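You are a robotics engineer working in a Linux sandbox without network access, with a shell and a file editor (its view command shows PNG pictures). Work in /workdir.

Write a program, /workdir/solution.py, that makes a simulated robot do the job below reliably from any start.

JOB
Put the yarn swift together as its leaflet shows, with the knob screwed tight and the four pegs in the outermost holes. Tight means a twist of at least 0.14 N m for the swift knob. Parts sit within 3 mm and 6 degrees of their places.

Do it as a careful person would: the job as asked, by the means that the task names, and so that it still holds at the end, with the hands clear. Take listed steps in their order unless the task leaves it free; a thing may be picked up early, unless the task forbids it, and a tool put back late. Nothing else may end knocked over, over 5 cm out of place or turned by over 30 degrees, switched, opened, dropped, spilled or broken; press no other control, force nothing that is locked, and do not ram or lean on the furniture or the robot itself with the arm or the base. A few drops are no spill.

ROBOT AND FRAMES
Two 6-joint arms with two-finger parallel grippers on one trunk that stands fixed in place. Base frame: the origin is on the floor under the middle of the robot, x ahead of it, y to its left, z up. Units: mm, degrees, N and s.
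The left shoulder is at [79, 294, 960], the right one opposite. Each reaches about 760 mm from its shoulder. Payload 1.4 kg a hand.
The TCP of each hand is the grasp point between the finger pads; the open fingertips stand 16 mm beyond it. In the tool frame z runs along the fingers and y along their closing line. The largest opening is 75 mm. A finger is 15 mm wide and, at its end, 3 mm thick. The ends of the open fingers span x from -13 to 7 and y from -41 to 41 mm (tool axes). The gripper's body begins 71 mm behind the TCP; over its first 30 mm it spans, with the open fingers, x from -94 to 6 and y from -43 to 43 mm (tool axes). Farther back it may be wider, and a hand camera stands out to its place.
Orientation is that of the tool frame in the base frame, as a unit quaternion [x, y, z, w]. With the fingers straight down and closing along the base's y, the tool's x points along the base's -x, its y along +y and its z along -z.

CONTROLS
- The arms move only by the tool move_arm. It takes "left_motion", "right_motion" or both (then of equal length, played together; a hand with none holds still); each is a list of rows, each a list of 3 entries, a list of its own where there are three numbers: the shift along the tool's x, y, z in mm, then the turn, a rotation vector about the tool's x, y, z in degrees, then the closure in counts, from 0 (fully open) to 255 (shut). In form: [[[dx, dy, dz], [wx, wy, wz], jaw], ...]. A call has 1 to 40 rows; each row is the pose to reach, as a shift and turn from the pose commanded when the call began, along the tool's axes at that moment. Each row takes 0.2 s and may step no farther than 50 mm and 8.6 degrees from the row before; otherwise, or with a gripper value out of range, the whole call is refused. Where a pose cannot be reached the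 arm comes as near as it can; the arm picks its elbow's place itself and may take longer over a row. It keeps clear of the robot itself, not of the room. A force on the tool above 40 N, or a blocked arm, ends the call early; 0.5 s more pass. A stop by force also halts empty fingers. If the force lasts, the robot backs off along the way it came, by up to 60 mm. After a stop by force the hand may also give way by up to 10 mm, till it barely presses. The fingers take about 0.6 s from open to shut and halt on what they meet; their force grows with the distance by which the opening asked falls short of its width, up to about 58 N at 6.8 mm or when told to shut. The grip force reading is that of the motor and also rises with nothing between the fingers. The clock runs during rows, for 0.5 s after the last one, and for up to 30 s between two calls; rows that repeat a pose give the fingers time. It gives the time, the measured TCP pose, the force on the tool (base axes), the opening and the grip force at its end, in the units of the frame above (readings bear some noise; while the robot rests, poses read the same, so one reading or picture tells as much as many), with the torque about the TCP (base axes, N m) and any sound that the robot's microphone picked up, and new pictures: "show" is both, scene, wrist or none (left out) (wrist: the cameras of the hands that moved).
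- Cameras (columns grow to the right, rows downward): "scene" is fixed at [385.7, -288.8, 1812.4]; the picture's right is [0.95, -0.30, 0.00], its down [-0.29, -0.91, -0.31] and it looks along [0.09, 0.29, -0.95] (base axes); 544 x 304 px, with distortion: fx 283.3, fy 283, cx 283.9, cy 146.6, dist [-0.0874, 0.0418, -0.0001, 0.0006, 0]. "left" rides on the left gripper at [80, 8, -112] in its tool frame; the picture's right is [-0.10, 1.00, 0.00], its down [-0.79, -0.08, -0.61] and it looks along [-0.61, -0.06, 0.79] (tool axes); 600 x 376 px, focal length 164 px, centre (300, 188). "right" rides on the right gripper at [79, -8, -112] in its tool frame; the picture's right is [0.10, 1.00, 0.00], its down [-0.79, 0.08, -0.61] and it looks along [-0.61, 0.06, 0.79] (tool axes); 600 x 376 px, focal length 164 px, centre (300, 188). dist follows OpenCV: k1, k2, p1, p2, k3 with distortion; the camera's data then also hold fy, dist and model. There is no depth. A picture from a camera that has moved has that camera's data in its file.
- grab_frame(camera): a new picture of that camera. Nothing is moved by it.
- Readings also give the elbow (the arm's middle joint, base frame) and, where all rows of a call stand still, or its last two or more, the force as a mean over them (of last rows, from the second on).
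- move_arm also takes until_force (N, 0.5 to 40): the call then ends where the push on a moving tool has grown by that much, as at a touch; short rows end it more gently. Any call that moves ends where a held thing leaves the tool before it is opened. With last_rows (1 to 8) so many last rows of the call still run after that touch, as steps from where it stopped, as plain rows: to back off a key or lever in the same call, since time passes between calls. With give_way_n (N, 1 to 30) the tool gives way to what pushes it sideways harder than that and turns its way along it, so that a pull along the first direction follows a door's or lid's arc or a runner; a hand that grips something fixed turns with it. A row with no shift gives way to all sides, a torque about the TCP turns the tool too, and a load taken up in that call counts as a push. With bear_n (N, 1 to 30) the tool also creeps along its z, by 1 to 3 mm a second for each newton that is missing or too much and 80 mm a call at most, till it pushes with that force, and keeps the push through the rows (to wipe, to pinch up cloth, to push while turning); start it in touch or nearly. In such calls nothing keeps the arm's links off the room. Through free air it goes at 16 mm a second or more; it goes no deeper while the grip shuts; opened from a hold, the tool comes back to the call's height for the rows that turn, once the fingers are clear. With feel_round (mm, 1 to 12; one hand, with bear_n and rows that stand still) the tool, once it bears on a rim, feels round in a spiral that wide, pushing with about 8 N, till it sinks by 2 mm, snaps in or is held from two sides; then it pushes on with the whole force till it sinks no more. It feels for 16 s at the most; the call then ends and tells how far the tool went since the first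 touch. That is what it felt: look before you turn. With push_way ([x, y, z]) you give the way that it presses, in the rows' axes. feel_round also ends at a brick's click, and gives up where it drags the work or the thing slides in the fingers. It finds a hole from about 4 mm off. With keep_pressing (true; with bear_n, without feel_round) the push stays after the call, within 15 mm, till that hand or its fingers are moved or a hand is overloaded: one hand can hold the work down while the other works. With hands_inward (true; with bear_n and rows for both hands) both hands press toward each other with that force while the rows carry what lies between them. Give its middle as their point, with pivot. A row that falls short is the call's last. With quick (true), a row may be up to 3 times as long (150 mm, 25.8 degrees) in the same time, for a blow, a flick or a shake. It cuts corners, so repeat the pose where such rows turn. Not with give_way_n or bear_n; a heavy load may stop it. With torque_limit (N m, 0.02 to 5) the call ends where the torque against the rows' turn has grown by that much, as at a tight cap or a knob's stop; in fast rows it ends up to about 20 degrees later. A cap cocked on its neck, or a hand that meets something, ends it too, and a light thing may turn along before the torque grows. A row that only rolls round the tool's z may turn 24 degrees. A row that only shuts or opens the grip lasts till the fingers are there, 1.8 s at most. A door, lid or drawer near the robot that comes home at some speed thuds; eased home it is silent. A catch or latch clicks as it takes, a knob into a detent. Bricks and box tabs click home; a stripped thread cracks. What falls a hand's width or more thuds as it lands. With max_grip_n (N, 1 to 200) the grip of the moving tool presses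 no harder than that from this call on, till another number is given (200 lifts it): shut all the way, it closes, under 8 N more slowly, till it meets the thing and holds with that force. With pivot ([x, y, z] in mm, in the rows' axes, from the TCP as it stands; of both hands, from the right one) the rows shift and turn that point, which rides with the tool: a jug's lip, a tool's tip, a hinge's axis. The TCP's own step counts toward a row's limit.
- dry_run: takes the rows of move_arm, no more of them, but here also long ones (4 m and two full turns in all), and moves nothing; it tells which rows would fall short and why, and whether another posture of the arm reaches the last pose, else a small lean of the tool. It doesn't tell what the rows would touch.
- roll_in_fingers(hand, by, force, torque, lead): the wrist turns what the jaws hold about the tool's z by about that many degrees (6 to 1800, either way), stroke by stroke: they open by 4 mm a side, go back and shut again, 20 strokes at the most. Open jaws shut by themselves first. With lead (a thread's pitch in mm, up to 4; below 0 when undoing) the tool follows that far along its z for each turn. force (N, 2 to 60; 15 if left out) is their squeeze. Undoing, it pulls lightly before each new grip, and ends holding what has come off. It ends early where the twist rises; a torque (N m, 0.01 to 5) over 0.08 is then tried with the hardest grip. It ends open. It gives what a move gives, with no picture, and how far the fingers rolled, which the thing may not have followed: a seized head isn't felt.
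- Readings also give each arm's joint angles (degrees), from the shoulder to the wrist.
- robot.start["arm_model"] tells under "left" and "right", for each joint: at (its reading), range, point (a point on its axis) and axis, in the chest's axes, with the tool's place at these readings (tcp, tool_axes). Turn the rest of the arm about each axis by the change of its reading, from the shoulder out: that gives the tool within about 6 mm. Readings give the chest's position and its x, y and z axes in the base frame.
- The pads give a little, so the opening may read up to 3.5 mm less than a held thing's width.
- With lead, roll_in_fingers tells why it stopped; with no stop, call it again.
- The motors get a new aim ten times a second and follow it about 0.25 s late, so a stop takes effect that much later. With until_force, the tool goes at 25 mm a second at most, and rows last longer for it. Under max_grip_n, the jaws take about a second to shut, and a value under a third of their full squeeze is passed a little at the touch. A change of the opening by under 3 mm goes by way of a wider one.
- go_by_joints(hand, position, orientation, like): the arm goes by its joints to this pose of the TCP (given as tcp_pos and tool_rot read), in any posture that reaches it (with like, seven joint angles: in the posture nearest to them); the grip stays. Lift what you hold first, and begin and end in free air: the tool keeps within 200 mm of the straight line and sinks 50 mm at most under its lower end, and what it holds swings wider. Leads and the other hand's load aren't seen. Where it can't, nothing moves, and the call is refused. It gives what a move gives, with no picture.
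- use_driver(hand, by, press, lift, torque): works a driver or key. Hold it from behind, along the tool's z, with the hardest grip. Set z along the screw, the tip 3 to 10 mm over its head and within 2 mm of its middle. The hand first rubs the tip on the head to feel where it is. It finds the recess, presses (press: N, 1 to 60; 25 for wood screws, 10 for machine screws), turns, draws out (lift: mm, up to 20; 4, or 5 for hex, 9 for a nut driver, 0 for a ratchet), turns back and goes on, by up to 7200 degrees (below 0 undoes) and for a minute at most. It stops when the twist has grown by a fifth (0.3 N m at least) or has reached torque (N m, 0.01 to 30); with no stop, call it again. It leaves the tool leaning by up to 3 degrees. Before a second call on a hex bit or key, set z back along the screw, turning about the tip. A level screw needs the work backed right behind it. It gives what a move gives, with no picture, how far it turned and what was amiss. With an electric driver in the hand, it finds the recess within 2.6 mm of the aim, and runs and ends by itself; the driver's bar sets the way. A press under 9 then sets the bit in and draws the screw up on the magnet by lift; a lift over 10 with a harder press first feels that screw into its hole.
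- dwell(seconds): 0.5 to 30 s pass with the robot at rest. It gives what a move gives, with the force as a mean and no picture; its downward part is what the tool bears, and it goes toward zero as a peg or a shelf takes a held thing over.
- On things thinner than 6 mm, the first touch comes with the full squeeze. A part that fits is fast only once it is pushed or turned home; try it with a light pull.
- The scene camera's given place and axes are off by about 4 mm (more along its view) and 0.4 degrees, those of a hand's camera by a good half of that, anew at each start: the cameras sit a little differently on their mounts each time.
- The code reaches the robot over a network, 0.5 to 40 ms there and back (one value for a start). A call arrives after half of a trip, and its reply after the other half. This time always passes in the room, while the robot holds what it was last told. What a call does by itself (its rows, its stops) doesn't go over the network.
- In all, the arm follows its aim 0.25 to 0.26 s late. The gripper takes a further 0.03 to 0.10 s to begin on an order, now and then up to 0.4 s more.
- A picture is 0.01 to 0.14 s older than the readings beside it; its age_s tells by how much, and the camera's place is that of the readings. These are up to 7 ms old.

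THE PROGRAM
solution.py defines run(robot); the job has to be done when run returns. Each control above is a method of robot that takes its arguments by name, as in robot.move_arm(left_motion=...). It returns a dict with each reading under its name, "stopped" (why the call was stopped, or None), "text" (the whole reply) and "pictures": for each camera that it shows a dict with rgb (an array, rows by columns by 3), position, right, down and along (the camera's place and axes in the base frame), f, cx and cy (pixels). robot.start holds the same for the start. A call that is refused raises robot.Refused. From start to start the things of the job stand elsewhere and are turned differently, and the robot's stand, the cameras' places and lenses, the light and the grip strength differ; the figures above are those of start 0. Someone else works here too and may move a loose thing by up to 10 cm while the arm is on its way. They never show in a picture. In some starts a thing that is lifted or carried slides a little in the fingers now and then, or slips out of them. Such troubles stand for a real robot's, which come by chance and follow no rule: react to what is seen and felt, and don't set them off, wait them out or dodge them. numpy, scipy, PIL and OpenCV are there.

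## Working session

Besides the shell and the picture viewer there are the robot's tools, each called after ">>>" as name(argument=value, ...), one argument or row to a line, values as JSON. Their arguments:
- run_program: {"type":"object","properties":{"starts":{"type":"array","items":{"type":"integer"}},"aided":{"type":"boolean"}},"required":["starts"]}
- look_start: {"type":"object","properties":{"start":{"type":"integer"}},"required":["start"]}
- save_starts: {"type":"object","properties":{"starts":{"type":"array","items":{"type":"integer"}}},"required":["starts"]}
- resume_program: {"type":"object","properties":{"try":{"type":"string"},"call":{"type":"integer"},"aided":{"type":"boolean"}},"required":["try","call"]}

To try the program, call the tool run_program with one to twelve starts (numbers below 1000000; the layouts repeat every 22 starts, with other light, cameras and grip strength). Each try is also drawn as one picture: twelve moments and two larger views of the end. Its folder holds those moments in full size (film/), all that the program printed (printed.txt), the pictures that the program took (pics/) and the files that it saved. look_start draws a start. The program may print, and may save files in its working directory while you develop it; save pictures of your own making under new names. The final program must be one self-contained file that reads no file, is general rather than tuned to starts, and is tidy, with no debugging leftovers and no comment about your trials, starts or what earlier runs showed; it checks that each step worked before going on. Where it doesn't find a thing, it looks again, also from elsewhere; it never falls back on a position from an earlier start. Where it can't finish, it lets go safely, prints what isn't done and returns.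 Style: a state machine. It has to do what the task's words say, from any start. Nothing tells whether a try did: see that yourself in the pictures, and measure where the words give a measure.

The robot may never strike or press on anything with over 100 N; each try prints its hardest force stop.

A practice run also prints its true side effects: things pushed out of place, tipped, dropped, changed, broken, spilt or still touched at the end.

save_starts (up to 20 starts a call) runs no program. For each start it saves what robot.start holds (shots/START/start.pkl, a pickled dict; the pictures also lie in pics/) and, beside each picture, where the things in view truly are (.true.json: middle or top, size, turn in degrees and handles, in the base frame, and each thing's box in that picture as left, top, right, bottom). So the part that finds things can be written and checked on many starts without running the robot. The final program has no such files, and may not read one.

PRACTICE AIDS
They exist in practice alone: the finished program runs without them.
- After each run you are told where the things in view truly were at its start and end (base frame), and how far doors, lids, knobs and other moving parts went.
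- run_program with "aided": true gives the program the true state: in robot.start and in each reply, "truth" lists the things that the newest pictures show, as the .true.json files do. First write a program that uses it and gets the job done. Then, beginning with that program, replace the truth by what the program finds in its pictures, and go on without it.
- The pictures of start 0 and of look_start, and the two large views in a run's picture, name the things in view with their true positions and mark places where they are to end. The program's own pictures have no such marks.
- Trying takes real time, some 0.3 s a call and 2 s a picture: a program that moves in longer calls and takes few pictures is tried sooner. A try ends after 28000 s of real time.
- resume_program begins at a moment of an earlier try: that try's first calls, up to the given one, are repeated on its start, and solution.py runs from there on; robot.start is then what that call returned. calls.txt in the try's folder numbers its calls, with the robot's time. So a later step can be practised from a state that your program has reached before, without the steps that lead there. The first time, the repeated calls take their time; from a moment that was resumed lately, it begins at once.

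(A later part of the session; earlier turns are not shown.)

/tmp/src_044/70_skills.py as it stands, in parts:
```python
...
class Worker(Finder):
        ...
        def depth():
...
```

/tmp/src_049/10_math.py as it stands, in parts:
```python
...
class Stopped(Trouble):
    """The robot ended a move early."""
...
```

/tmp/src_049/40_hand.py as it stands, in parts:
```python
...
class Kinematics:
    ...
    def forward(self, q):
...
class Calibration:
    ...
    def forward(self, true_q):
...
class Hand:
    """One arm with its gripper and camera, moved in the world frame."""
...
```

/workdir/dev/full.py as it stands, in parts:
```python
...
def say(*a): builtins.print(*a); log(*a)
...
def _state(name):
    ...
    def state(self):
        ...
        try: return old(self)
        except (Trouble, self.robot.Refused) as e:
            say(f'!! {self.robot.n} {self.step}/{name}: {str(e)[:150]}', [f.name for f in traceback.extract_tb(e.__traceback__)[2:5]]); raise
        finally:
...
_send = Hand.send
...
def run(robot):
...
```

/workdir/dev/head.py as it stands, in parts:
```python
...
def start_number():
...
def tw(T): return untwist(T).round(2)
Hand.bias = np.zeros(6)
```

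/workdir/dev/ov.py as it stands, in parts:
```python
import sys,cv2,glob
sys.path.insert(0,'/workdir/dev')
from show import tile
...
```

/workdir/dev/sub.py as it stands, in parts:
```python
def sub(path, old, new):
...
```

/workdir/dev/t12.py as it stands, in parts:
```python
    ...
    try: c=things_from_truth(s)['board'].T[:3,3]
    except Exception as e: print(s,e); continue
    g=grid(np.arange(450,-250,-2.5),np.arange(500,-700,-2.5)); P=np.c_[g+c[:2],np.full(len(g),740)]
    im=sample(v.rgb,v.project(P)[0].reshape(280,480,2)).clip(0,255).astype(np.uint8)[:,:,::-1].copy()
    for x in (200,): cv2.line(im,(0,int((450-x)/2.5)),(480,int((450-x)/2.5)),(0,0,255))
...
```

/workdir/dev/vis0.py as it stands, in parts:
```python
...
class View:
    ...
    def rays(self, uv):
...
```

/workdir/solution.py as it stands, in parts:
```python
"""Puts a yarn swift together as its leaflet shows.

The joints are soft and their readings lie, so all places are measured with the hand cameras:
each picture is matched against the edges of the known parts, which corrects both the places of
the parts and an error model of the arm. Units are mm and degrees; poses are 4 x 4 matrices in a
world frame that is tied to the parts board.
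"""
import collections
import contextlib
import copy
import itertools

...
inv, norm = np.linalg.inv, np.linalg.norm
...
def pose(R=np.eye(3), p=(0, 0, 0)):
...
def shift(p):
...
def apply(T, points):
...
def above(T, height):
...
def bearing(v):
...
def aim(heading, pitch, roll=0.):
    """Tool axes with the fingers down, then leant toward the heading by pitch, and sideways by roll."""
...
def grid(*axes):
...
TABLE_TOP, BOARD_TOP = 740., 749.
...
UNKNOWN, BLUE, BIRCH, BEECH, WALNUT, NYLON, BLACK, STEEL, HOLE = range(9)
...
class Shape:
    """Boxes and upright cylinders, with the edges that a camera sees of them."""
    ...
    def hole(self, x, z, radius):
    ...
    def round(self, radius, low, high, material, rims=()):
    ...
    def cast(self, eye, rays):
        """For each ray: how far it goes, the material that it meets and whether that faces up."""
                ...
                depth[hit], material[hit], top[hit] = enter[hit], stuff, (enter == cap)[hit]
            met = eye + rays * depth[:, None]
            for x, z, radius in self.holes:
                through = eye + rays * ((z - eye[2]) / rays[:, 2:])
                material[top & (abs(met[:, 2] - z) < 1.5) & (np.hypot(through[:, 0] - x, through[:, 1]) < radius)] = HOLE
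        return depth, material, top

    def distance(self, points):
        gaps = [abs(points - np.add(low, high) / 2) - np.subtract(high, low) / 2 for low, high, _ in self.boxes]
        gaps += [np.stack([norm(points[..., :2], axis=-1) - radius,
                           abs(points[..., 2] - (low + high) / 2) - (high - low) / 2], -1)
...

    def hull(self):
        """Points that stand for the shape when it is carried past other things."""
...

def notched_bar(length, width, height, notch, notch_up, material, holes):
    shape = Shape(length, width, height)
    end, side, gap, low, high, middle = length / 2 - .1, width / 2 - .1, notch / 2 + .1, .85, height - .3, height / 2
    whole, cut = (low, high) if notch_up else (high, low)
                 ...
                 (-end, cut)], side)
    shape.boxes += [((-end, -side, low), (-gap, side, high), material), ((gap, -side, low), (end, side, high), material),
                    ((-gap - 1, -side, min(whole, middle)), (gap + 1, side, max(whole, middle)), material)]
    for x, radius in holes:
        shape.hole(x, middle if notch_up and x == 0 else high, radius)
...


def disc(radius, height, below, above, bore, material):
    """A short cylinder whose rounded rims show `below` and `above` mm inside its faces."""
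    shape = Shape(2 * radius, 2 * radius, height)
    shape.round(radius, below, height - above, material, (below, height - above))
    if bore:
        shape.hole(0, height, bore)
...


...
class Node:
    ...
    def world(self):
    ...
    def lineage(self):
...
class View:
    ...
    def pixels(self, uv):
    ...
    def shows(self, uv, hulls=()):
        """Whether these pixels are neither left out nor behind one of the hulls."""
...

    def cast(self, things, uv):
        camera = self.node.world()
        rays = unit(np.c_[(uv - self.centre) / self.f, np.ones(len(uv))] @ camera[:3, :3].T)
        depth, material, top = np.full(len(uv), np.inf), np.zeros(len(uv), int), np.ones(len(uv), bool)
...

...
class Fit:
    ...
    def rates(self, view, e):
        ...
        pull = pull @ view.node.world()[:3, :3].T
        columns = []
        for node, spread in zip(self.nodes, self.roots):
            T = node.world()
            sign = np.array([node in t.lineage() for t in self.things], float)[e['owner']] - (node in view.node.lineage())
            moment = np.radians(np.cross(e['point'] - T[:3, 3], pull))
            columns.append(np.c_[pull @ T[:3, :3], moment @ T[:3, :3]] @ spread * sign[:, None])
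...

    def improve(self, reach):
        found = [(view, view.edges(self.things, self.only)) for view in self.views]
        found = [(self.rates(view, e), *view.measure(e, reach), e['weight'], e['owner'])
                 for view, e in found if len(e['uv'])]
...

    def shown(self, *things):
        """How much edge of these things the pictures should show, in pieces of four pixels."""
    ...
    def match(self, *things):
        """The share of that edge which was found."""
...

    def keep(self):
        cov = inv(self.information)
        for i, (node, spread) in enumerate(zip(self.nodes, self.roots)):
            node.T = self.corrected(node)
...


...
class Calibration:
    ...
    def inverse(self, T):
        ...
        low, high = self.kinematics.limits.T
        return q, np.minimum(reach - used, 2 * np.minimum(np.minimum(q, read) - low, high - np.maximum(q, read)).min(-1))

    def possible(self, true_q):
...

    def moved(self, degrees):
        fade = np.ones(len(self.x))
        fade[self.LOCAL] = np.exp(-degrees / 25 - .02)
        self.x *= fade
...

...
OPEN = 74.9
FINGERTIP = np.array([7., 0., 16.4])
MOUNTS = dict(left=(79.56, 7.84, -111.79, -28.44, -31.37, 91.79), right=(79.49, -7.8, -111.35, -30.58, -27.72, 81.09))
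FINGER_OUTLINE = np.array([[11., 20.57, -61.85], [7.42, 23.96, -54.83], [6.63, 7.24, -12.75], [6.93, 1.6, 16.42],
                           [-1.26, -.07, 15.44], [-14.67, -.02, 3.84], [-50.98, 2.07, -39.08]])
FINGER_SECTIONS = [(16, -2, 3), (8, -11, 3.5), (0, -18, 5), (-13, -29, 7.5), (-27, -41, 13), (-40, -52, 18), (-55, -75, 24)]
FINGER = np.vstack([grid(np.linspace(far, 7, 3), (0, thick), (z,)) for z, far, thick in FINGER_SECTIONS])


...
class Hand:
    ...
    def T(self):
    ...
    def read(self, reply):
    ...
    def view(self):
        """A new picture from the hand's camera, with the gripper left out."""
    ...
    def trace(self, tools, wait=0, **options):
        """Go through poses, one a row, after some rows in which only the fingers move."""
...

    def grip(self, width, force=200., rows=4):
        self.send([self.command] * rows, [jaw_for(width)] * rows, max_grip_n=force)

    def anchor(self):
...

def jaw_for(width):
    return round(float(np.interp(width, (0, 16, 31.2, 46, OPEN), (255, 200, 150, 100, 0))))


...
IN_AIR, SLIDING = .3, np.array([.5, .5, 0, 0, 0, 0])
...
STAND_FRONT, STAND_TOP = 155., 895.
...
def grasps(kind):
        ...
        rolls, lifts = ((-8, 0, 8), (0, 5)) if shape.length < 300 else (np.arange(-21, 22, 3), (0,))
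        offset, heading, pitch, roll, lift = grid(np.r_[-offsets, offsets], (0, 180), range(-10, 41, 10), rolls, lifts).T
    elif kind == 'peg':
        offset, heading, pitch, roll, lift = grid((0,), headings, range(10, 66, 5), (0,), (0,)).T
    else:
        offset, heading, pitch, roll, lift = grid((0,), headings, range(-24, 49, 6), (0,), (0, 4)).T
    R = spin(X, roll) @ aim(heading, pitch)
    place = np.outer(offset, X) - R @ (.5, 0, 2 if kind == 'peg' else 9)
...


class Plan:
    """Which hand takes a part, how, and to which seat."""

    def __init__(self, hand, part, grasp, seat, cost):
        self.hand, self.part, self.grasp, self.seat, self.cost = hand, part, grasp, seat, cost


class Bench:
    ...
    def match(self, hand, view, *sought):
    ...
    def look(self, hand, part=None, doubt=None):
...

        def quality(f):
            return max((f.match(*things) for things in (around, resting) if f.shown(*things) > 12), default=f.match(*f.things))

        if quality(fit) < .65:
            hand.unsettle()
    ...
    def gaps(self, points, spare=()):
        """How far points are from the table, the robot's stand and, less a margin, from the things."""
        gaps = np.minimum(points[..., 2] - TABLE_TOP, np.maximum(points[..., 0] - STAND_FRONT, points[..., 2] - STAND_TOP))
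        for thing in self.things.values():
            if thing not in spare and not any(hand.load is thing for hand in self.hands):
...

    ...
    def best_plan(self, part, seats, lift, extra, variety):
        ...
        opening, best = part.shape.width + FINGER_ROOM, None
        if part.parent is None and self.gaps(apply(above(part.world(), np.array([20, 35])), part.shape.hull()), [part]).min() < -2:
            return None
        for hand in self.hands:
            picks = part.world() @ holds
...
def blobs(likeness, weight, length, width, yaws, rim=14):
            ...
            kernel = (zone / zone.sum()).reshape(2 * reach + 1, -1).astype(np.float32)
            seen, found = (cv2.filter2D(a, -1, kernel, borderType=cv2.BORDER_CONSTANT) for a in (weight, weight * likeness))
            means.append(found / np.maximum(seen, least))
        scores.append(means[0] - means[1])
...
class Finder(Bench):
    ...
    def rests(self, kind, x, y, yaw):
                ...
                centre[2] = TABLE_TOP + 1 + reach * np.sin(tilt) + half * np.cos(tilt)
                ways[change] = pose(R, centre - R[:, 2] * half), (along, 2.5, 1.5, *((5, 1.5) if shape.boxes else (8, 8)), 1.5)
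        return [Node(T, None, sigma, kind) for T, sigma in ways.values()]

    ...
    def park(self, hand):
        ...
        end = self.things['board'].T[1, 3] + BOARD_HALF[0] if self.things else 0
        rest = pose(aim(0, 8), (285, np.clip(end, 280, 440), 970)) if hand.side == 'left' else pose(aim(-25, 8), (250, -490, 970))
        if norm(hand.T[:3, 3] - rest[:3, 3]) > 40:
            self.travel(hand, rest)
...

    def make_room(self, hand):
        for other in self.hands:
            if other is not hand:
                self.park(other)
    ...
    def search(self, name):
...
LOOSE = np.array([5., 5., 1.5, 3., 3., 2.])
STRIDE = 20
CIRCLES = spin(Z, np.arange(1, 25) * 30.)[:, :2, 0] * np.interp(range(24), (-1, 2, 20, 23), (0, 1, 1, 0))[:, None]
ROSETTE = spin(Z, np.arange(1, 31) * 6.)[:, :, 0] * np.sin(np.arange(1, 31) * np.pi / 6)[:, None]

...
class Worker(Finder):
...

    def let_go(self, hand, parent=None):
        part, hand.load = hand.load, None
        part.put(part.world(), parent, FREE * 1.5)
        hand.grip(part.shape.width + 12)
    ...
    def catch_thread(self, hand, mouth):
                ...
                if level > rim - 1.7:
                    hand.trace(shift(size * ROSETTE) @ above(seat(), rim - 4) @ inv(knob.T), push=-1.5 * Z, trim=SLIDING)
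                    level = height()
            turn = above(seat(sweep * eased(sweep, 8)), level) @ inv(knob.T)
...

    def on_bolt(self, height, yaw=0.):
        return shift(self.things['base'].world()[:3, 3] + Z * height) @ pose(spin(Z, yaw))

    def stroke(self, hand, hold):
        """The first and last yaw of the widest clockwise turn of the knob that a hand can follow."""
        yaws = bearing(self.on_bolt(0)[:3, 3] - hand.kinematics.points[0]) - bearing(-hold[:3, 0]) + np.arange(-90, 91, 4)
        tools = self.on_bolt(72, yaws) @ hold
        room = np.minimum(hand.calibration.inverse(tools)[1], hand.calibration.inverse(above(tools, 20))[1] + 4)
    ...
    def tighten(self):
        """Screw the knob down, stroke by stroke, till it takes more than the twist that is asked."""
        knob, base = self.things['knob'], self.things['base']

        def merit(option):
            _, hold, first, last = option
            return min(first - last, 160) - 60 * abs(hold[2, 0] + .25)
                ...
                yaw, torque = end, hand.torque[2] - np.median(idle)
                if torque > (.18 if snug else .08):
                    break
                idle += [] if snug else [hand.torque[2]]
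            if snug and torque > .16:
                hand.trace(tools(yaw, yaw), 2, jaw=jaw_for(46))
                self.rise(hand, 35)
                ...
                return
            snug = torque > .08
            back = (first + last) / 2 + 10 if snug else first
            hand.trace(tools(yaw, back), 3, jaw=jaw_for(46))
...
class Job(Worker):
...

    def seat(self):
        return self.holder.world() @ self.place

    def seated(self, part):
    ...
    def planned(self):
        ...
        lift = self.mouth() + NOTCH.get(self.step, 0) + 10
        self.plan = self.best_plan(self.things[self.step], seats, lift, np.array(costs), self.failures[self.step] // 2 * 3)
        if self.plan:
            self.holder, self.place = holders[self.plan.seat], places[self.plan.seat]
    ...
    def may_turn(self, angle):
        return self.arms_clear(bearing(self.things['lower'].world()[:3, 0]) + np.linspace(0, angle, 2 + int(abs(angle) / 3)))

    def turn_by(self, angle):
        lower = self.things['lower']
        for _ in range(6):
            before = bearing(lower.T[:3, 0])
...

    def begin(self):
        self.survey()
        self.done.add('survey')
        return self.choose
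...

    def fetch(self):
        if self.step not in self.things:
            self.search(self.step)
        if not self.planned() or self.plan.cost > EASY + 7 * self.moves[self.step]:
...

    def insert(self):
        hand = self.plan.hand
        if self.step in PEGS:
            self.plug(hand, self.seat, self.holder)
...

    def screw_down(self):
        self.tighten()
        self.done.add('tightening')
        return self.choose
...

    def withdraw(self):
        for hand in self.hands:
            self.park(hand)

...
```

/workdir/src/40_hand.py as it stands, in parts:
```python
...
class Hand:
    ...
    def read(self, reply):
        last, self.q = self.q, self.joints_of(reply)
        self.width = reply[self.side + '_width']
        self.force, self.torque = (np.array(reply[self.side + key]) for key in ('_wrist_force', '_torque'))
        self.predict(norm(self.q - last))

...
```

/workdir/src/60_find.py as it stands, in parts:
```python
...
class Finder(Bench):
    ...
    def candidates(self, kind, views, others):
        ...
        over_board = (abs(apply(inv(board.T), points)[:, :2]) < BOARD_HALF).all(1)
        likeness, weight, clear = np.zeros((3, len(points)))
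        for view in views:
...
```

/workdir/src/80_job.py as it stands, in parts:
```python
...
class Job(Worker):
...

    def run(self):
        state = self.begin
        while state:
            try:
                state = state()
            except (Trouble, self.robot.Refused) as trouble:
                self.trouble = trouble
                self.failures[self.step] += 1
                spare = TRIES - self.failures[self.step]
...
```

```bash
cd /workdir && grep -il 'crack' runs/*/log.txt | head; for s in 62 65 66 69 70 63; do echo "--- $s"; awk '/== .* screw_down/{f=1} /== .* fetch peg1/{f=0} f' runs/049_start$s/log.txt | tail -14 | cut -c1-170; done; cat dev/xstates.py | head -40
```

```text
--- 62
 322   twist -0.04 F[ 1.3 -0.6  2.2]
 323   twist 0.06 F[ 3.2 -2.8  4.3]
 324   twist 0.07 F[ 3.4 -1.5  3.3]
 325   twist 0.07 F[ 3.9 -2.5  4.8]
 326   twist 0.06 F[ 3.2 -1.4  3.8]
 327   twist 0.08 F[ 0.3 -0.2  2.7]
 328   twist 0.09 F[ 3.4 -1.2  2. ]
 329   twist 0.24 F[0.4 0.5 3.8]
 331 l tighten   0.85 [459.  71. 844.] F[ 2. -1.  0.] w45.5 knob 0.93/33 [461.2  72.2 832. ] y29.4 t0.0
 333   twist -0.05 F[-1.2  0.2 -0.5]
 334   twist 0.23 F[ 0.3 -0.3  4.8]
 335   twist 0.24 F[-0.2 -0.9  5.1]
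 336   twist 0.28 F[-3.8  1.3  3.2]
 339 l tighten   0.85 [458.  74. 878.] F[-0. -0. -2.] w46.0 knob 0.89/28 [461.1  72.  832. ] y29.3 t0.0
--- 65
 295   twist 0.07 F[1.3 0.  2.5]
 296   twist 0.1 F[-4.2  1.8  4.4]
 297   twist 0.0 F[-1.8  1.8  3.2]
 299 l tighten   0.90 [471.  23. 845.] F[-4.  4. -0.] w45.9 knob 0.91/31 [470.9  23.6 833. ] y88.7 t1.8
 301   twist 0.0 F[-2.3  0.8  0.6]
 302   twist 0.05 F[ 4.8 -2.6  4.9]
 303   twist 0.14 F[ 4.  -3.   4.3]
 305 l tighten   0.92 [469.  25. 844.] F[ 0.  0. -1.] w45.9 knob 0.92/29 [471.2  25.  832.4] y89.1 t1.8
 307   twist 0.04 F[-1.2  0.8  0.3]
 308   twist 0.19 F[ 3.7 -1.2  7.3]
 309   twist 0.17 F[ 4.7 -2.   7.1]
 310   twist 0.22 F[-2.9  2.3  4.3]
 311   twist 0.25 F[-2.6  2.8  4.2]
 314 l tighten   0.88 [465.  22. 875.] F[-1.  0. -2.] w45.6 knob 0.95/28 [471.2  24.9 832.3] y89.1 t1.8
--- 66
 293   twist 0.08 F[ 1.7 -1.1  3.3]
 294   twist 0.09 F[ 0.7 -0.3  1.4]
 295   twist 0.03 F[-0.2 -1.   5.7]
 296   twist 0.06 F[-3.7  3.   3.8]
 298 l tighten   0.88 [463.  17. 844.] F[-4.  3. -1.] w45.9 knob 0.94/32 [463.   17.1 832.6] y28.5 t0.0
 300   twist -0.01 F[-4.5  2.7  0.1]
 301   twist 0.06 F[ 2.9 -1.8  4.9]
 302   twist 0.14 F[ 2.  -1.6  3.9]
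 304 l tighten   0.93 [462.  18. 845.] F[-1.  1. -0.] w45.9 knob 0.89/31 [463.3  17.8 832.1] y29.4 t0.0
 306   twist -0.02 F[-5.6  4.7  0.6]
 307   twist 0.12 F[ 5.1 -3.   6.7]
 308   twist 0.13 F[-2.   1.4  5.1]
 309   twist 0.27 F[-0.8 -1.   5.1]
 312 l tighten   0.88 [459.  20. 876.] F[ 0. -0. -2.] w45.6 knob 0.85/27 [463.3  17.8 832. ] y29.3 t0.0
--- 69
 313   twist 0.08 F[-3.2 -1.   4.1]
 315 r tighten   0.92 [ 462. -122.  843.] F[-3. -2. -1.] w45.1 knob 0.89/32 [ 462.8 -122.9  832.8] y44.7 t0.0
 317   twist -0.02 F[-1.4 -0.5 -0.1]
 318   twist 0.08 F[4.6 2.4 3.9]
 319   twist 0.1 F[1.8 0.7 2.2]
 320   twist 0.28 F[-3.1 -2.2  1.6]
 322 r tighten   0.91 [ 459. -123.  844.] F[ 3. -0. -1.] w45.1 knob 0.89/30 [ 463.  -122.5  832.5] y43.7 t0.0
 324   twist 0.01 F[-1.3 -0.7  1.6]
 325   twist 0.21 F[-1.6 -1.5  4.9]
 326   twist 0.2 F[-0.7 -0.9  6.4]
 327   twist 0.14 F[-0.3  0.4  6.2]
 328   twist 0.24 F[1.7 0.6 7.9]
 329   twist 0.37 F[-1.6  0.   5.6]
 332 r tighten   0.92 [ 459. -124.  876.] F[ 0. -0. -2.] w45.5 knob 0.89/28 [ 462.9 -122.5  832.3] y43.6 t0.0
--- 70
 302   twist 0.03 F[-3.8 -1.1  3.7]
 304 r tighten   0.88 [460. -77. 846.] F[-2. -1. -0.] w45.2 knob 0.93/31 [460.2 -76.7 832.9] y-16.7 t0.0
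 306   twist 0.0 F[-0.7 -0.4  1.5]
 307   twist 0.05 F[6.6 3.  4.3]
 308   twist 0.1 F[2.8 1.9 4.5]
 309   twist 0.32 F[-2.6 -1.1  3.2]
 311 r tighten   0.93 [457. -78. 843.] F[ 1.  0. -1.] w45.0 knob 0.92/33 [459.9 -76.9 832.3] y-16.2 t0.0
 313   twist -0.03 F[-1.8 -0.4  0.8]
 314   twist 0.21 F[-1.7 -0.6  6.2]
 315   twist 0.21 F[ 0.1 -0.2  6.3]
 316   twist 0.15 F[-0.4 -1.4  6.1]
 317   twist 0.16 F[2.3 1.  7.1]
 318   twist 0.35 F[ 0.4 -0.9  5. ]
 321 r tighten   0.95 [457. -81. 877.] F[-1. -0. -2.] w45.5 knob 0.87/28 [459.8 -76.9 832.2] y-16.1 t0.0
--- 63
 319   twist 0.04 F[2.5 1.2 0.8]
 320   twist 0.06 F[2.3 1.6 3. ]
 321   twist 0.08 F[2.1 2.4 2.2]
 322   twist 0.09 F[-4.8 -3.5  4.2]
 323   twist 0.05 F[-4.4 -2.1  3.9]
 325 r tighten   0.89 [471. -81. 844.] F[-4. -3. -1.] w45.6 knob 0.96/32 [471.8 -80.5 832.7] y-61.8 t0.0
 327   twist -0.05 F[ 2.9  1.1 -0.5]
 328   twist 0.07 F[3.  1.9 1.5]
 329   twist 0.12 F[3.5 3.2 2.2]
 330   twist 0.16 F[-3.2 -2.1  1. ]
 332 r tighten   0.95 [470. -81. 842.] F[ 4.  1. -1.] w45.2 knob 0.88/27 [471.7 -80.9 832.3] y-62.0 t0.0
 334   twist 0.0 F[-1.2 -1.   0.7]
 335   twist 0.5 F[1.6 0.2 3.5]
 338 r tighten   0.84 [469. -84. 875.] F[-1.  0. -3.] w45.5 knob 0.95/27 [471.5 -81.1 832.2] y-62.0 t0.0
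import sys, glob, os, re
exec(compile(open('/workdir/solution.py').read(), 'solution.py', 'exec'))
class R: pass
for d in sorted(glob.glob('/workdir/runs/' + sys.argv[1] + '*')):
    o = os.path.basename(d) + ' '; last = None
    for f in sorted(glob.glob(d + '/state_*.pkl'), key=lambda f: int(f.split('_')[-1][:-4])):
        b = load_state(f, R())
        if 'base' not in b.things: continue
        p = b.things['base'].T[:2, 3]
        if last is not None and norm(p - last) > 3: o += f'[{b.step} base{(p - last).round(0)}] '
        last = p
        if b.saved[0] == 'insert':
            h = b.plan.hand; T = b.seat() @ b.plan.grasp
            o += f"{b.step[0]}{h.calibration.inverse(above(T, b.mouth() + 10))[1]:.0f} "
    print(o)
```

```bash
cd /workdir && cat > /tmp/tq2.py <<'EOF'
import sys, glob, os, re
os.chdir('/tmp')
exec(compile(open('/workdir/solution.py').read(), 'solution.py', 'exec'))
class R: pass
for d in sorted(glob.glob(f'/workdir/runs/{sys.argv[1]}_*')):
    L=open(d+'/log.txt').read()
    m=re.search(r'== (\d+) \S+ screw_down.*?== (\d+) ',L,re.S)
    if not m: continue
    a,b=map(int,m.groups())
    A,B=(load_state(f'{d}/state_{n}.pkl',R()) for n in (a,b))
    last=load_state(sorted(glob.glob(d + '/state_*.pkl'), key=lambda f: int(f.split('_')[-1][:-4]))[-1],R())
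    print(d[-7:], 'base yaw', [round(bearing(x.things['base'].T[:3,0]),1) for x in (A,B,last)], 'lower', [round(bearing(x.things['lower'].world()[:3,0]),1) for x in (A,B)])
    Rr=[r for r in read_replies(d+'/replies.pkl') if a<r[0]<=b and r[1]=='move_arm']
    side='right' if 'right_motion' in Rr[-1][2] else 'left'
    o=''
    for r in Rr[-12:-1]:
        Rm=Rotation.from_quat(r[3][side+'_tool_rot']).as_matrix()
        o+=f"[{bearing(Rm[:,1]):.1f} {r[3][side+'_torque'][2]:.2f} g{r[3][side+'_grip_force']:.0f}] "
    print('    ',o)
EOF
python /tmp/tq2.py 049
```

```text
start61 base yaw [np.float64(-45.5), np.float64(-47.9), np.float64(-47.8)] lower [np.float64(-110.5), np.float64(-111.6)]
     [-148.8 -0.04 g0] [-148.5 -0.01 g14] [166.0 0.03 g14] [121.1 0.10 g14] [76.7 0.24 g13] [131.2 -0.01 g0] [131.2 -0.02 g0] [131.0 -0.06 g20] [126.2 0.23 g19] [124.3 0.37 g19] [121.7 0.06 g0] 
start62 base yaw [np.float64(-45.0), np.float64(-46.1), np.float64(-46.3)] lower [np.float64(-73.7), np.float64(-73.9)]
     [90.2 0.06 g16] [75.1 0.08 g16] [60.3 0.09 g16] [46.0 0.24 g16] [69.9 -0.02 g0] [70.3 -0.04 g0] [70.4 -0.05 g18] [65.7 0.23 g18] [62.6 0.24 g18] [59.7 0.28 g17] [58.2 0.03 g0] 
start63 base yaw [np.float64(-45.8), np.float64(-50.3), np.float64(-49.6)] lower [np.float64(-106.2), np.float64(-108.7)]
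     [-150.4 -0.01 g0] [-150.3 -0.03 g0] [-150.2 -0.05 g10] [165.1 0.07 g10] [120.4 0.12 g10] [75.5 0.16 g13] [129.4 -0.03 g0] [129.8 -0.04 g0] [129.8 0.00 g20] [126.1 0.50 g20] [123.6 0.05 g0] 
start64 base yaw [np.float64(-45.5), np.float64(-46.4), np.float64(-46.4)] lower [np.float64(-104.9), np.float64(-105.1)]
     [151.3 0.05 g14] [136.0 0.10 g14] [121.3 0.08 g14] [107.2 0.19 g14] [131.1 -0.03 g0] [131.3 0.00 g0] [131.4 -0.03 g18] [126.8 0.22 g18] [123.5 0.24 g18] [120.7 0.28 g19] [119.2 0.05 g0] 
start65 base yaw [np.float64(-45.3), np.float64(-46.9), np.float64(-46.8)] lower [np.float64(-104.7), np.float64(-104.9)]
     [145.5 0.00 g15] [100.3 0.05 g15] [55.5 0.14 g15] [64.8 -0.06 g0] [65.1 0.03 g0] [65.2 0.04 g20] [59.9 0.19 g20] [56.7 0.17 g19] [54.1 0.22 g18] [51.2 0.25 g19] [49.4 0.03 g0] 
start66 base yaw [np.float64(-44.8), np.float64(-46.7), np.float64(-46.3)] lower [np.float64(-104.1), np.float64(-104.3)]
     [143.1 -0.05 g0] [143.3 -0.01 g11] [98.9 0.06 g11] [54.3 0.14 g11] [63.3 -0.02 g0] [63.8 0.00 g0] [63.9 -0.02 g17] [58.4 0.12 g17] [55.7 0.13 g17] [52.8 0.27 g17] [51.5 0.03 g0] 
start67 base yaw [np.float64(-45.5), np.float64(-47.1), np.float64(-46.9)] lower [np.float64(-105.8), np.float64(-106.1)]
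     [-156.2 0.00 g0] [-156.1 -0.04 g0] [-156.2 -0.03 g15] [158.4 0.08 g14] [113.6 0.10 g14] [69.1 0.20 g11] [123.1 -0.04 g0] [123.5 -0.03 g0] [123.8 0.01 g21] [119.9 0.45 g20] [117.1 0.01 g0] 
start68 base yaw [np.float64(-44.7), np.float64(-46.1), np.float64(-45.9)] lower [np.float64(-104.3), np.float64(-104.4)]
     [-170.1 -0.03 g0] [-170.1 -0.08 g15] [154.2 0.15 g10] [126.1 0.05 g0] [126.1 0.00 g0] [126.1 0.04 g22] [121.3 0.24 g20] [118.3 0.15 g18] [115.3 0.22 g22] [113.3 0.35 g22] [111.0 0.01 g0] 
start69 base yaw [np.float64(-45.1), np.float64(-46.5), np.float64(-46.2)] lower [np.float64(-134.5), np.float64(-134.9)]
     [114.1 0.10 g15] [69.9 0.28 g15] [123.4 0.00 g0] [123.8 -0.04 g0] [123.9 0.01 g20] [119.0 0.21 g21] [115.8 0.20 g19] [112.6 0.14 g18] [109.7 0.24 g22] [108.3 0.37 g22] [105.6 0.04 g0] 
start70 base yaw [np.float64(-45.3), np.float64(-46.7), np.float64(-46.6)] lower [np.float64(-104.8), np.float64(-105.2)]
     [116.6 0.10 g15] [73.0 0.32 g14] [126.3 -0.06 g0] [126.4 -0.07 g0] [126.5 -0.03 g22] [122.3 0.21 g22] [118.8 0.21 g21] [115.3 0.15 g20] [112.1 0.16 g18] [110.4 0.35 g18] [108.3 0.04 g0] 
start71 base yaw [np.float64(-45.0), np.float64(-50.0), np.float64(-49.7)] lower [np.float64(-106.4), np.float64(-109.2)]
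     [47.6 0.07 g16] [-156.9 -0.06 g0] [-156.5 0.01 g0] [-156.4 0.01 g15] [164.6 0.05 g16] [127.5 0.28 g12] [135.8 -0.05 g0] [135.5 0.00 g0] [135.5 -0.04 g17] [131.9 0.36 g17] [129.7 0.04 g0] 
start81 base yaw [np.float64(-47.0), np.float64(-47.7), np.float64(-47.9)] lower [np.float64(-105.5), np.float64(-105.7)]
     [121.8 -0.03 g0] [121.8 -0.04 g0] [121.9 0.00 g11] [77.7 0.09 g11] [33.4 0.11 g11] [-9.5 0.19 g14] [64.9 -0.06 g0] [65.1 0.02 g0] [65.3 0.03 g19] [61.4 0.50 g19] [59.3 0.04 g0] 
```

```bash
cd /workdir && cat > /tmp/sl.py <<'EOF'
import sys, glob, os, re
os.chdir('/tmp')
exec(compile(open('/workdir/solution.py').read(), 'solution.py', 'exec'))
for d in '044_start18 044_start7 045_start18 045_start7 048_start5 049_start63'.split():
    d='/workdir/runs/'+d
    R=read_replies(d+'/replies.pkl'); L=open(d+'/log.txt').read().split('\n')
    for i,r in enumerate(R):
        if 'left the tool' in str(r[3].get('stopped')):
            side='right' if 'right_motion' in r[2] else 'left'
            print(d[-11:], r[0], 'rows', len(r[2][side+'_motion']), r[3]['stopped'][:20], [ (x[3].get('t'), x[3][side+'_tcp_pos']) for x in R[i-3:i+1] if side+'_tcp_pos' in x[3]], r[3][side+'_width'], [l for l in r[3]['text'].split('\n') if 'thud' in l or 'sound' in l])
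            k=[j for j,l in enumerate(L) if l.startswith(f'!! {r[0]} ')][0]
            print('     before:', [l[50:130] for l in L[:k] if ' pick ' in l][-1])
            print('     after:', [l for l in L[k:] if ' find ' in l][:1])
EOF
python /tmp/sl.py
```

```text
044_start18 23 rows 28 stopped in row 10 (r [(51.7, [410.6, -160.9, 770.6]), (53.4, [412.4, -162.0, 796.4]), (56.0, [417.6, -156.0, 893.6])] 0.0 []
     before: .  2.] w35.6 foot 0.83/62 [ 450.9 -181.5  759. ] y-28.0 t0.0
     after: ['  35   find foot True [ 435. -166.  749.] y-30 t0']
/044_start7 43 rows 29 stopped in row 8 (ri [(80.2, [452.1, -407.4, 767.7]), (81.8, [453.7, -407.9, 793.9]), (83.9, [455.8, -407.2, 886.9])] 0.0 []
     before: 1.] w35.3 foot 0.48/62 [ 465.5 -373.   759. ] y69.6 t0.0
     after: ['  55   find foot True [ 468. -376.  748.] y68 t4']
045_start18 119 rows 40 stopped in row 9 (le [(204.6, [631.7, 94.7, 777.2]), (206.4, [630.0, 96.0, 797.4]), (208.9, [605.8, 105.0, 922.5])] 0.0 []
     before: 3.] w30.4 upper 0.71/74 [636.4  46.3 758. ] y-88.9 t0.0
     after: [' 131   find upper True [636.  53. 749.] y-88 t0']
/045_start7 23 rows 29 stopped in row 10 (r [(54.6, [450.8, -406.7, 764.1]), (56.3, [451.7, -407.3, 791.2]), (58.8, [453.0, -405.9, 888.1])] 0.0 []
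     before: 2.] w35.3 foot 0.72/61 [ 465.5 -371.3  758.8] y69.3 t3.9
     after: ['  35   find foot True [ 463. -382.  748.] y69 t4']
/045_start7 47 rows 30 stopped in row 9 (ri [(90.8, [448.0, -416.5, 764.3]), (92.3, [448.7, -417.6, 791.0]), (94.8, [450.7, -417.0, 888.6])] 0.0 []
     before: .  1.] w35.3 foot 0.75/61 [ 461.9 -382.4  758.6] y70.0 t4.0
     after: ['  59   find foot True [ 459. -397.  748.] y67 t3']
/048_start5 22 rows 37 stopped in row 10 (r [(57.5, [476.4, -382.9, 772.0]), (59.0, [475.8, -382.3, 796.0]), (61.6, [479.4, -376.7, 892.8])] 0.0 []
     before: .  2.] w35.5 foot 0.83/62 [ 476.4 -407.7  757.8] y-76.1 t4.1
     after: ['  34   find foot True [ 477. -382.  748.] y-78 t4']
049_start63 88 rows 23 stopped in row 12 (r [(150.7, [589.2, -74.4, 767.2]), (152.7, [589.4, -76.0, 788.5]), (155.7, [577.9, -76.7, 883.8])] 0.0 []
     before: 1.] w29.7 lower 0.79/65 [592.5 -46.6 758.6] y-89.9 t0.9
     after: [' 100   find lower True [593. -53. 749.] y-89 t0']
```

```bash
cd /workdir && cat dev/sub.py && cat > /tmp/e1.py <<'EOF'
import sys; sys.path.insert(0,'/workdir/dev')
from sub import sub
M,S,V,H,B,F,K,J=[f'/workdir/src/{n}.py' for n in '10_math 20_shapes 30_vision 40_hand 50_bench 60_find 70_skills 80_job'.split()]
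sub(M,'''"""Puts a yarn swift together as its leaflet shows.

The joints''','''"""Puts a yarn swift together as its leaflet shows.

The leaflet's order: the foot across the base, then spacer, lower arm, upper arm and washer onto the
bolt, the knob screwed tight, and a peg into each outermost hole. `Job` is the state machine:

    begin -> choose -> fetch (<-> bring_in_reach) -> insert -> verify -> choose
             choose -> screw_down | inspect -> choose
             choose -> withdraw, when nothing is left to do
    a trouble in any state -> recover, and after too many -> give_up -> withdraw

The joints''')
sub(S,'''            met = eye + rays * depth[:, None]
            for x, z, radius in self.holes:
                through = eye + rays * ((z - eye[2]) / rays[:, 2:])
                material[top & (abs(met[:, 2] - z) < 1.5) & (np.hypot(through[:, 0] - x, through[:, 1]) < radius)] = HOLE
''','''            level = eye[2] + rays[:, 2] * depth
            for x, z, radius in self.holes:
                through = eye + rays * ((z - eye[2]) / rays[:, 2:])
                material[top & (abs(level - z) < 1.5) & (np.hypot(through[:, 0] - x, through[:, 1]) < radius)] = HOLE
''')
sub(S,'''    shape.boxes += [((-end, -side, low), (-gap, side, high), material), ((gap, -side, low), (end, side, high), material),
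''','''    shape.boxes += [((-end, -side, low), (-gap, side, high), material),
                    ((gap, -side, low), (end, side, high), material),
''')
sub(S,'''def disc(radius, height, below, above, bore, material):
    """A short cylinder whose rounded rims show `below` and `above` mm inside its faces."""
    shape = Shape(2 * radius, 2 * radius, height)
    shape.round(radius, below, height - above, material, (below, height - above))
''','''def disc(radius, height, under, over, bore, material):
    """A short cylinder whose rounded rims show `under` and `over` mm inside its lower and upper face."""
    shape = Shape(2 * radius, 2 * radius, height)
    shape.round(radius, under, height - over, material, (under, height - over))
''')
sub(S,'''def notched_bar(length, width, height, notch, notch_up, material, holes):
''','''def notched_bar(length, width, height, notch, notch_up, material, holes):
    """One half of a lapped cross."""
''')
sub(S,'''    def distance(self, points):
''','''    def distance(self, points):
        """How far points are from the shape; below zero inside it."""
''')
sub(V,'''        columns = []
        for node, spread in zip(self.nodes, self.roots):
            T = node.world()
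            sign = np.array([node in t.lineage() for t in self.things], float)[e['owner']] - (node in view.node.lineage())
''','''        columns = []
        for node, spread in zip(self.nodes, self.roots):
            T, rides = node.world(), np.array([node in thing.lineage() for thing in self.things], float)
            sign = rides[e['owner']] - (node in view.node.lineage())
''')
sub(V,'''    def improve(self, reach):
''','''    def improve(self, reach):
        """One round of robust least squares on the edges found within `reach` pixels."""
''')
sub(V,'''    def keep(self):
''','''    def keep(self):
        """Take the corrections over, with the uncertainty that is left."""
''')
sub(V,'''    def cast(self, things, uv):
''','''    def cast(self, things, uv):
        """For each pixel: how far the nearest thing is, its material and whether that faces up."""
''')
sub(H,'''        return q, np.minimum(reach - used, 2 * np.minimum(np.minimum(q, read) - low, high - np.maximum(q, read)).min(-1))
''','''        to_limit = np.minimum(np.minimum(q, read) - low, high - np.maximum(q, read)).min(-1)
        return q, np.minimum(reach - used, 2 * to_limit)
''')
sub(H,'''FINGER_SECTIONS = [(16, -2, 3), (8, -11, 3.5), (0, -18, 5), (-13, -29, 7.5), (-27, -41, 13), (-40, -52, 18), (-55, -75, 24)]
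''','''FINGER_SECTIONS = [(16, -2, 3), (8, -11, 3.5), (0, -18, 5), (-13, -29, 7.5), (-27, -41, 13), (-40, -52, 18),
                   (-55, -75, 24)]
''')
sub(H,'''FINGERTIP = np.array([7., 0., 16.4])
''','')
sub(H,'''    def moved(self, degrees):
''','''    def moved(self, degrees):
        """Forget what held only near the posture that the arm has left."""
''')
sub(H,'''    def grip(self, width, force=200., rows=4):
''','''    def grip(self, width, force=200., rows=4):
        """Move only the fingers."""
''')
sub(H,'''def jaw_for(width):
''','''def jaw_for(width):
    """The closure in counts for an opening."""
''')
sub(B,'''        offset, heading, pitch, roll, lift = grid(np.r_[-offsets, offsets], (0, 180), range(-10, 41, 10), rolls, lifts).T
    elif kind == 'peg':
        offset, heading, pitch, roll, lift = grid((0,), headings, range(10, 66, 5), (0,), (0,)).T
    else:
        offset, heading, pitch, roll, lift = grid((0,), headings, range(-24, 49, 6), (0,), (0, 4)).T
''','''        choices = grid(np.r_[-offsets, offsets], (0, 180), range(-10, 41, 10), rolls, lifts)
    elif kind == 'peg':
        choices = grid((0,), headings, range(10, 66, 5), (0,), (0,))
    else:
        choices = grid((0,), headings, range(-24, 49, 6), (0,), (0, 4))
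    offset, heading, pitch, roll, lift = choices.T
''')
sub(B,'''        def quality(f):
            return max((f.match(*things) for things in (around, resting) if f.shown(*things) > 12), default=f.match(*f.things))
''','''        def quality(f):
            matches = [f.match(*things) for things in (around, resting) if f.shown(*things) > 12]
            return max(matches, default=f.match(*f.things))
''')
sub(B,'''        gaps = np.minimum(points[..., 2] - TABLE_TOP, np.maximum(points[..., 0] - STAND_FRONT, points[..., 2] - STAND_TOP))
''','''        x, z = points[..., 0], points[..., 2]
        gaps = np.minimum(z - TABLE_TOP, np.maximum(x - STAND_FRONT, z - STAND_TOP))
''')
sub(B,'''        if part.parent is None and self.gaps(apply(above(part.world(), np.array([20, 35])), part.shape.hull()), [part]).min() < -2:
            return None
''','''        lifted = apply(above(part.world(), np.array([20, 35])), part.shape.hull())
        if part.parent is None and self.gaps(lifted, [part]).min() < -2:
            return None
''')
sub(B,'''class Plan:
    """Which hand takes a part, how, and to which seat."""

    def __init__(self, hand, part, grasp, seat, cost):
        self.hand, self.part, self.grasp, self.seat, self.cost = hand, part, grasp, seat, cost
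''','''class Plan:
    """Which hand takes a part, how, and to which of the seats."""

    def __init__(self, hand, part, grasp, seat, cost):
        self.hand, self.part, self.grasp, self.seat, self.cost = hand, part, grasp, seat, cost
''')
sub(F,'''            seen, found = (cv2.filter2D(a, -1, kernel, borderType=cv2.BORDER_CONSTANT) for a in (weight, weight * likeness))
''','''            seen, found = (cv2.filter2D(image, -1, kernel, borderType=cv2.BORDER_CONSTANT)
                           for image in (weight, weight * likeness))
''')
sub(F,'''                ways[change] = pose(R, centre - R[:, 2] * half), (along, 2.5, 1.5, *((5, 1.5) if shape.boxes else (8, 8)), 1.5)
''','''                tipping = (5, 1.5) if shape.boxes else (8, 8)
                ways[change] = pose(R, centre - R[:, 2] * half), (along, 2.5, 1.5, *tipping, 1.5)
''')
sub(F,'''        rest = pose(aim(0, 8), (285, np.clip(end, 280, 440), 970)) if hand.side == 'left' else pose(aim(-25, 8), (250, -490, 970))
''','''        heading, x, y = (0, 285, np.clip(end, 280, 440)) if hand.side == 'left' else (-25, 250, -490)
        rest = pose(aim(heading, 8), (x, y, 970))
''')
sub(F,'''    def make_room(self, hand):
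''','''    def make_room(self, hand):
        """Draw the other hand back."""
''')
sub(K,'''                    hand.trace(shift(size * ROSETTE) @ above(seat(), rim - 4) @ inv(knob.T), push=-1.5 * Z, trim=SLIDING)
''','''                    sliding = shift(size * ROSETTE) @ above(seat(), rim - 4)
                    hand.trace(sliding @ inv(knob.T), push=-1.5 * Z, trim=SLIDING)
''')
sub(K,'''        yaws = bearing(self.on_bolt(0)[:3, 3] - hand.kinematics.points[0]) - bearing(-hold[:3, 0]) + np.arange(-90, 91, 4)
''','''        ahead = bearing(self.on_bolt(0)[:3, 3] - hand.kinematics.points[0]) - bearing(-hold[:3, 0])
        yaws = ahead + np.arange(-90, 91, 4)
''')
sub(K,'''    def let_go(self, hand, parent=None):
''','''    def let_go(self, hand, parent=None):
        """Open the fingers; the part rides on the parent from now on."""
''')
sub(K,'''    def on_bolt(self, height, yaw=0.):
''','''    def on_bolt(self, height, yaw=0.):
        """An upright pose on the bolt, at a height over the board."""
''')
sub(K,'''        """Screw the knob down, stroke by stroke, till it takes more than the twist that is asked."""
''','''        """Screw the knob down, stroke by stroke, till it takes more than the twist that is asked.

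        The twist is the torque beyond what the free strokes read, which is the friction of the wrist.
        """
''')
sub(K,'''                if torque > (.18 if snug else .08):
''','''                if torque > (AMPLE_TWIST if snug else SNUG_TWIST):
''')
sub(K,'''            if snug and torque > .16:
''','''            if snug and torque > LEAST_TWIST:
''')
sub(K,'''            snug = torque > .08
''','''            snug = torque > SNUG_TWIST
''')
sub(K,'''STRIDE = 20
''','''STRIDE = 20
SNUG_TWIST, LEAST_TWIST, AMPLE_TWIST = .08, .17, .22
''')
sub(J,'''        self.plan = self.best_plan(self.things[self.step], seats, lift, np.array(costs), self.failures[self.step] // 2 * 3)
''','''        variety = self.failures[self.step] // 2 * 3
        self.plan = self.best_plan(self.things[self.step], seats, lift, np.array(costs), variety)
''')
sub(J,'''        return self.arms_clear(bearing(self.things['lower'].world()[:3, 0]) + np.linspace(0, angle, 2 + int(abs(angle) / 3)))
''','''        yaw = bearing(self.things['lower'].world()[:3, 0])
        return self.arms_clear(yaw + np.linspace(0, angle, 2 + int(abs(angle) / 3)))
''')
sub(J,'''    def turn_by(self, angle):
''','''    def turn_by(self, angle):
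        """Turn the arms by about an angle, in as many goes as it takes."""
''')
sub(J,'''    def seat(self):
''','''    def seat(self):
        """The world pose planned for the present part."""
''')
sub(J,'''    def begin(self):
''','''    def begin(self):
        """Find the parts."""
''')
sub(J,'''    def fetch(self):
''','''    def fetch(self):
        """Pick the present part up, if a hand can take it to its place with ease."""
''')
sub(J,'''    def insert(self):
''','''    def insert(self):
        """Bring the held part to its seat and let go."""
''')
sub(J,'''    def screw_down(self):
''','''    def screw_down(self):
        """Turn the knob tight."""
''')
sub(J,'''    def withdraw(self):
''','''    def withdraw(self):
        """End with the hands clear."""
''')
EOF
python /tmp/e1.py; awk 'length>120 {print FILENAME": "FNR": "length}' src/*.py; dev/mk; cat > /tmp/unused.py <<'EOF'
import ast, collections, re
src=open('/workdir/solution.py').read(); t=ast.parse(src)
cnt=collections.Counter(re.findall(r'[A-Za-z_]\w*',src))
for n in ast.walk(t):
    if isinstance(n,(ast.FunctionDef,ast.ClassDef)) and cnt[n.name]<2: print('def',n.name)
    if isinstance(n,ast.Name) and isinstance(n.ctx,ast.Store) and cnt[n.id]<2: print('name',n.id)
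    if isinstance(n,ast.Attribute) and isinstance(n.ctx,ast.Store) and cnt[n.attr]<2: print('attr',n.attr)
    if isinstance(n,ast.FunctionDef):
        st={x.id for x in ast.walk(n) if isinstance(x,ast.Name) and isinstance(x.ctx,ast.Store)}|{a.arg for a in n.args.args}
        ld={x.id for x in ast.walk(n) if isinstance(x,ast.Name) and isinstance(x.ctx,ast.Load)}
        if st-ld-{'_','self'}: print(n.name, st-ld-{'_','self'})
loads={x.attr for x in ast.walk(t) if isinstance(x,ast.Attribute) and isinstance(x.ctx,ast.Load)}
print({x.attr for x in ast.walk(t) if isinstance(x,ast.Attribute) and isinstance(x.ctx,ast.Store)}-loads)
EOF
python /tmp/unused.py
```

```text
def sub(path, old, new):
    s = open(path).read(); assert s.count(old) == 1, (path, old, s.count(old)); open(path, 'w').write(s.replace(old, new))
def sub_def(path, name, new):
    "replace a method (4-space indent) by name"
    import re
    s = open(path).read(); m = re.search(r'^    def ' + name + r'\(.*?(?=^    def |^    @|^    # |^\S|\Z)', s, re.S | re.M); assert m, name
    open(path, 'w').write(s[:m.start()] + new.strip('\n') + '\n' + ('\n' if m.end() < len(s) else '') + ('\n' if m.end() < len(s) and s[m.end()] != ' ' else '') + s[m.end():])
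edges {'of', 'things'}
candidates {'clear'}
{'force'}
```

```bash
cd /workdir && cat > /tmp/e2.py <<'EOF'
import sys; sys.path.insert(0,'/workdir/dev')
from sub import sub
M,S,V,H,B,F,K,J=[f'/workdir/src/{n}.py' for n in '10_math 20_shapes 30_vision 40_hand 50_bench 60_find 70_skills 80_job'.split()]
sub(F,'likeness, weight, clear = np.zeros((3, len(points)))','likeness, weight = np.zeros((2, len(points)))')
sub(H,'''        self.width = reply[self.side + '_width']
        self.force, self.torque = (np.array(reply[self.side + key]) for key in ('_wrist_force', '_torque'))
''','''        self.width, self.torque = reply[self.side + '_width'], reply[self.side + '_torque']
''')
sub(J,'''    def run(self):
        state = self.begin
        while state:
            try:
                state = state()
            except (Trouble, self.robot.Refused) as trouble:
''','''    def run(self):
        """Step through the states. No error gets past here, so that the hands never stay shut on a part."""
        state = self.begin
        while state:
            try:
                state = state()
            except Exception as trouble:
''')
D='/workdir/dev/full.py'
sub(D,'''        except (Trouble, self.robot.Refused) as e:
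''','''        except Exception as e:
            if not isinstance(e, Trouble): say('!!!! ' + traceback.format_exc()[-900:])
''')
sub('/workdir/dev/head.py','Hand.bias = np.zeros(6)\n','''Hand.bias = np.zeros(6)
_read = Hand.read
def _read2(self, reply):
    self.force = np.array(reply[self.side + '_wrist_force']); _read(self, reply)
Hand.read = _read2
''')
EOF
python /tmp/e2.py; cat > dev/xdrop.py <<'EOF'
# deliberate drops at the top of the first lift, to practise the recovery
DROPPED = set()
def _drop_kinds():
    s = start_number()
    return {'foot', 'lower', 'upper'} | ({'washer'} if s % 3 == 0 else {'spacer'} if s % 3 == 1 else set())
_send1 = Hand.send
def _send2(self, commands, jaws, **k):
    fr = sys._getframe(2)
    if self.load and fr.f_code.co_name == 'travel' and self.load.kind in _drop_kinds() - DROPPED:
        DROPPED.add(self.load.kind)
        z = self.kinematics.forward(np.array(commands))[:, 2, 3] - self.origin[2, 3]
        i = int(np.argmax(z > min(95, z.max() - 4))) + 2
        w = jaw_for(self.width + 12)
        log(f'{self.robot.n:4d} DROP {self.load.kind} from {z[:i][-1]:.0f} at', self.load.world()[:3, 3].round(0))
        try: _send(self, list(commands[:i + 1]), ([255] * (i - 1) + [w] * 2)[:len(commands[:i + 1])])
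        except Stopped: pass
        self.grip(0); self.adrift = True
        raise Stopped('injected drop')
    _send(self, commands, jaws, **k); self.robot.tt = self.robot.last['t']
    fr = sys._getframe(1)
    while fr.f_code.co_name in ('follow', 'trace', 'line', 'grip', 'rise'): fr = fr.f_back
    snd = [l for l in self.robot.last['text'].split('\n') if not l.startswith(('left', 'right', 'chest', 't:')) and l.strip()]
    if snd: log(f'{self.robot.n:4d}   {fr.f_code.co_name} TEXT', str(snd)[:200])
    if fr.f_code.co_name == 'tighten' and 'push' not in k and self.width < 40: log(f'{self.robot.n:4d}   twist {self.torque[2]} F{self.force}')
Hand.send = _send2
EOF
dev/mk dev/head.py dev/full.py dev/xdrop.py && cp -r src /tmp/src_050 && cat dev/rp.py | head -30; cd /tmp && timeout 300 python /workdir/dev/rp.py 049_start65 2>&1 | tail -5
```

```text
"usage: rp.py RUN [extra.py]  : replays solution.py on the recorded replies"
import sys, glob, os
d=sorted(glob.glob(f'/workdir/runs/{sys.argv[1]}*'),key=len)[0]
os.makedirs('/tmp/rp/x_start'+d.split('start')[-1],exist_ok=True); os.chdir('/tmp/rp/x_start'+d.split('start')[-1])
_src=d+'/solution.py' if os.environ.get('OLD') else '/workdir/solution.py'
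exec(compile(open(_src).read(),_src,'exec'))
_n=int(os.environ.get('FROM',0)); _R=Replay(d+'/replies.pkl',_n); _R.spent={}
if _n: RESUME={start_number(): os.path.basename(d)+f'/state_{_n}.pkl'}
def _init(self,robot,n=0): pass
Rec.__new__=lambda cls,*a: _R if cls is Rec else object.__new__(cls)
Replay.__init__=_init
for f in sys.argv[2:]: exec(open('/workdir/'+f).read())
run(_R)
replay ends at 26 move_arm
```

```bash
cd /workdir && dev/mk dev/head.py dev/full.py && cd /tmp && timeout 500 python /workdir/dev/rp.py 049_start70 2>&1 | tail -5; cd /workdir && dev/mk dev/head.py dev/full.py dev/xdrop.py
```

```text
END [] {} real 54 cpu 78
```

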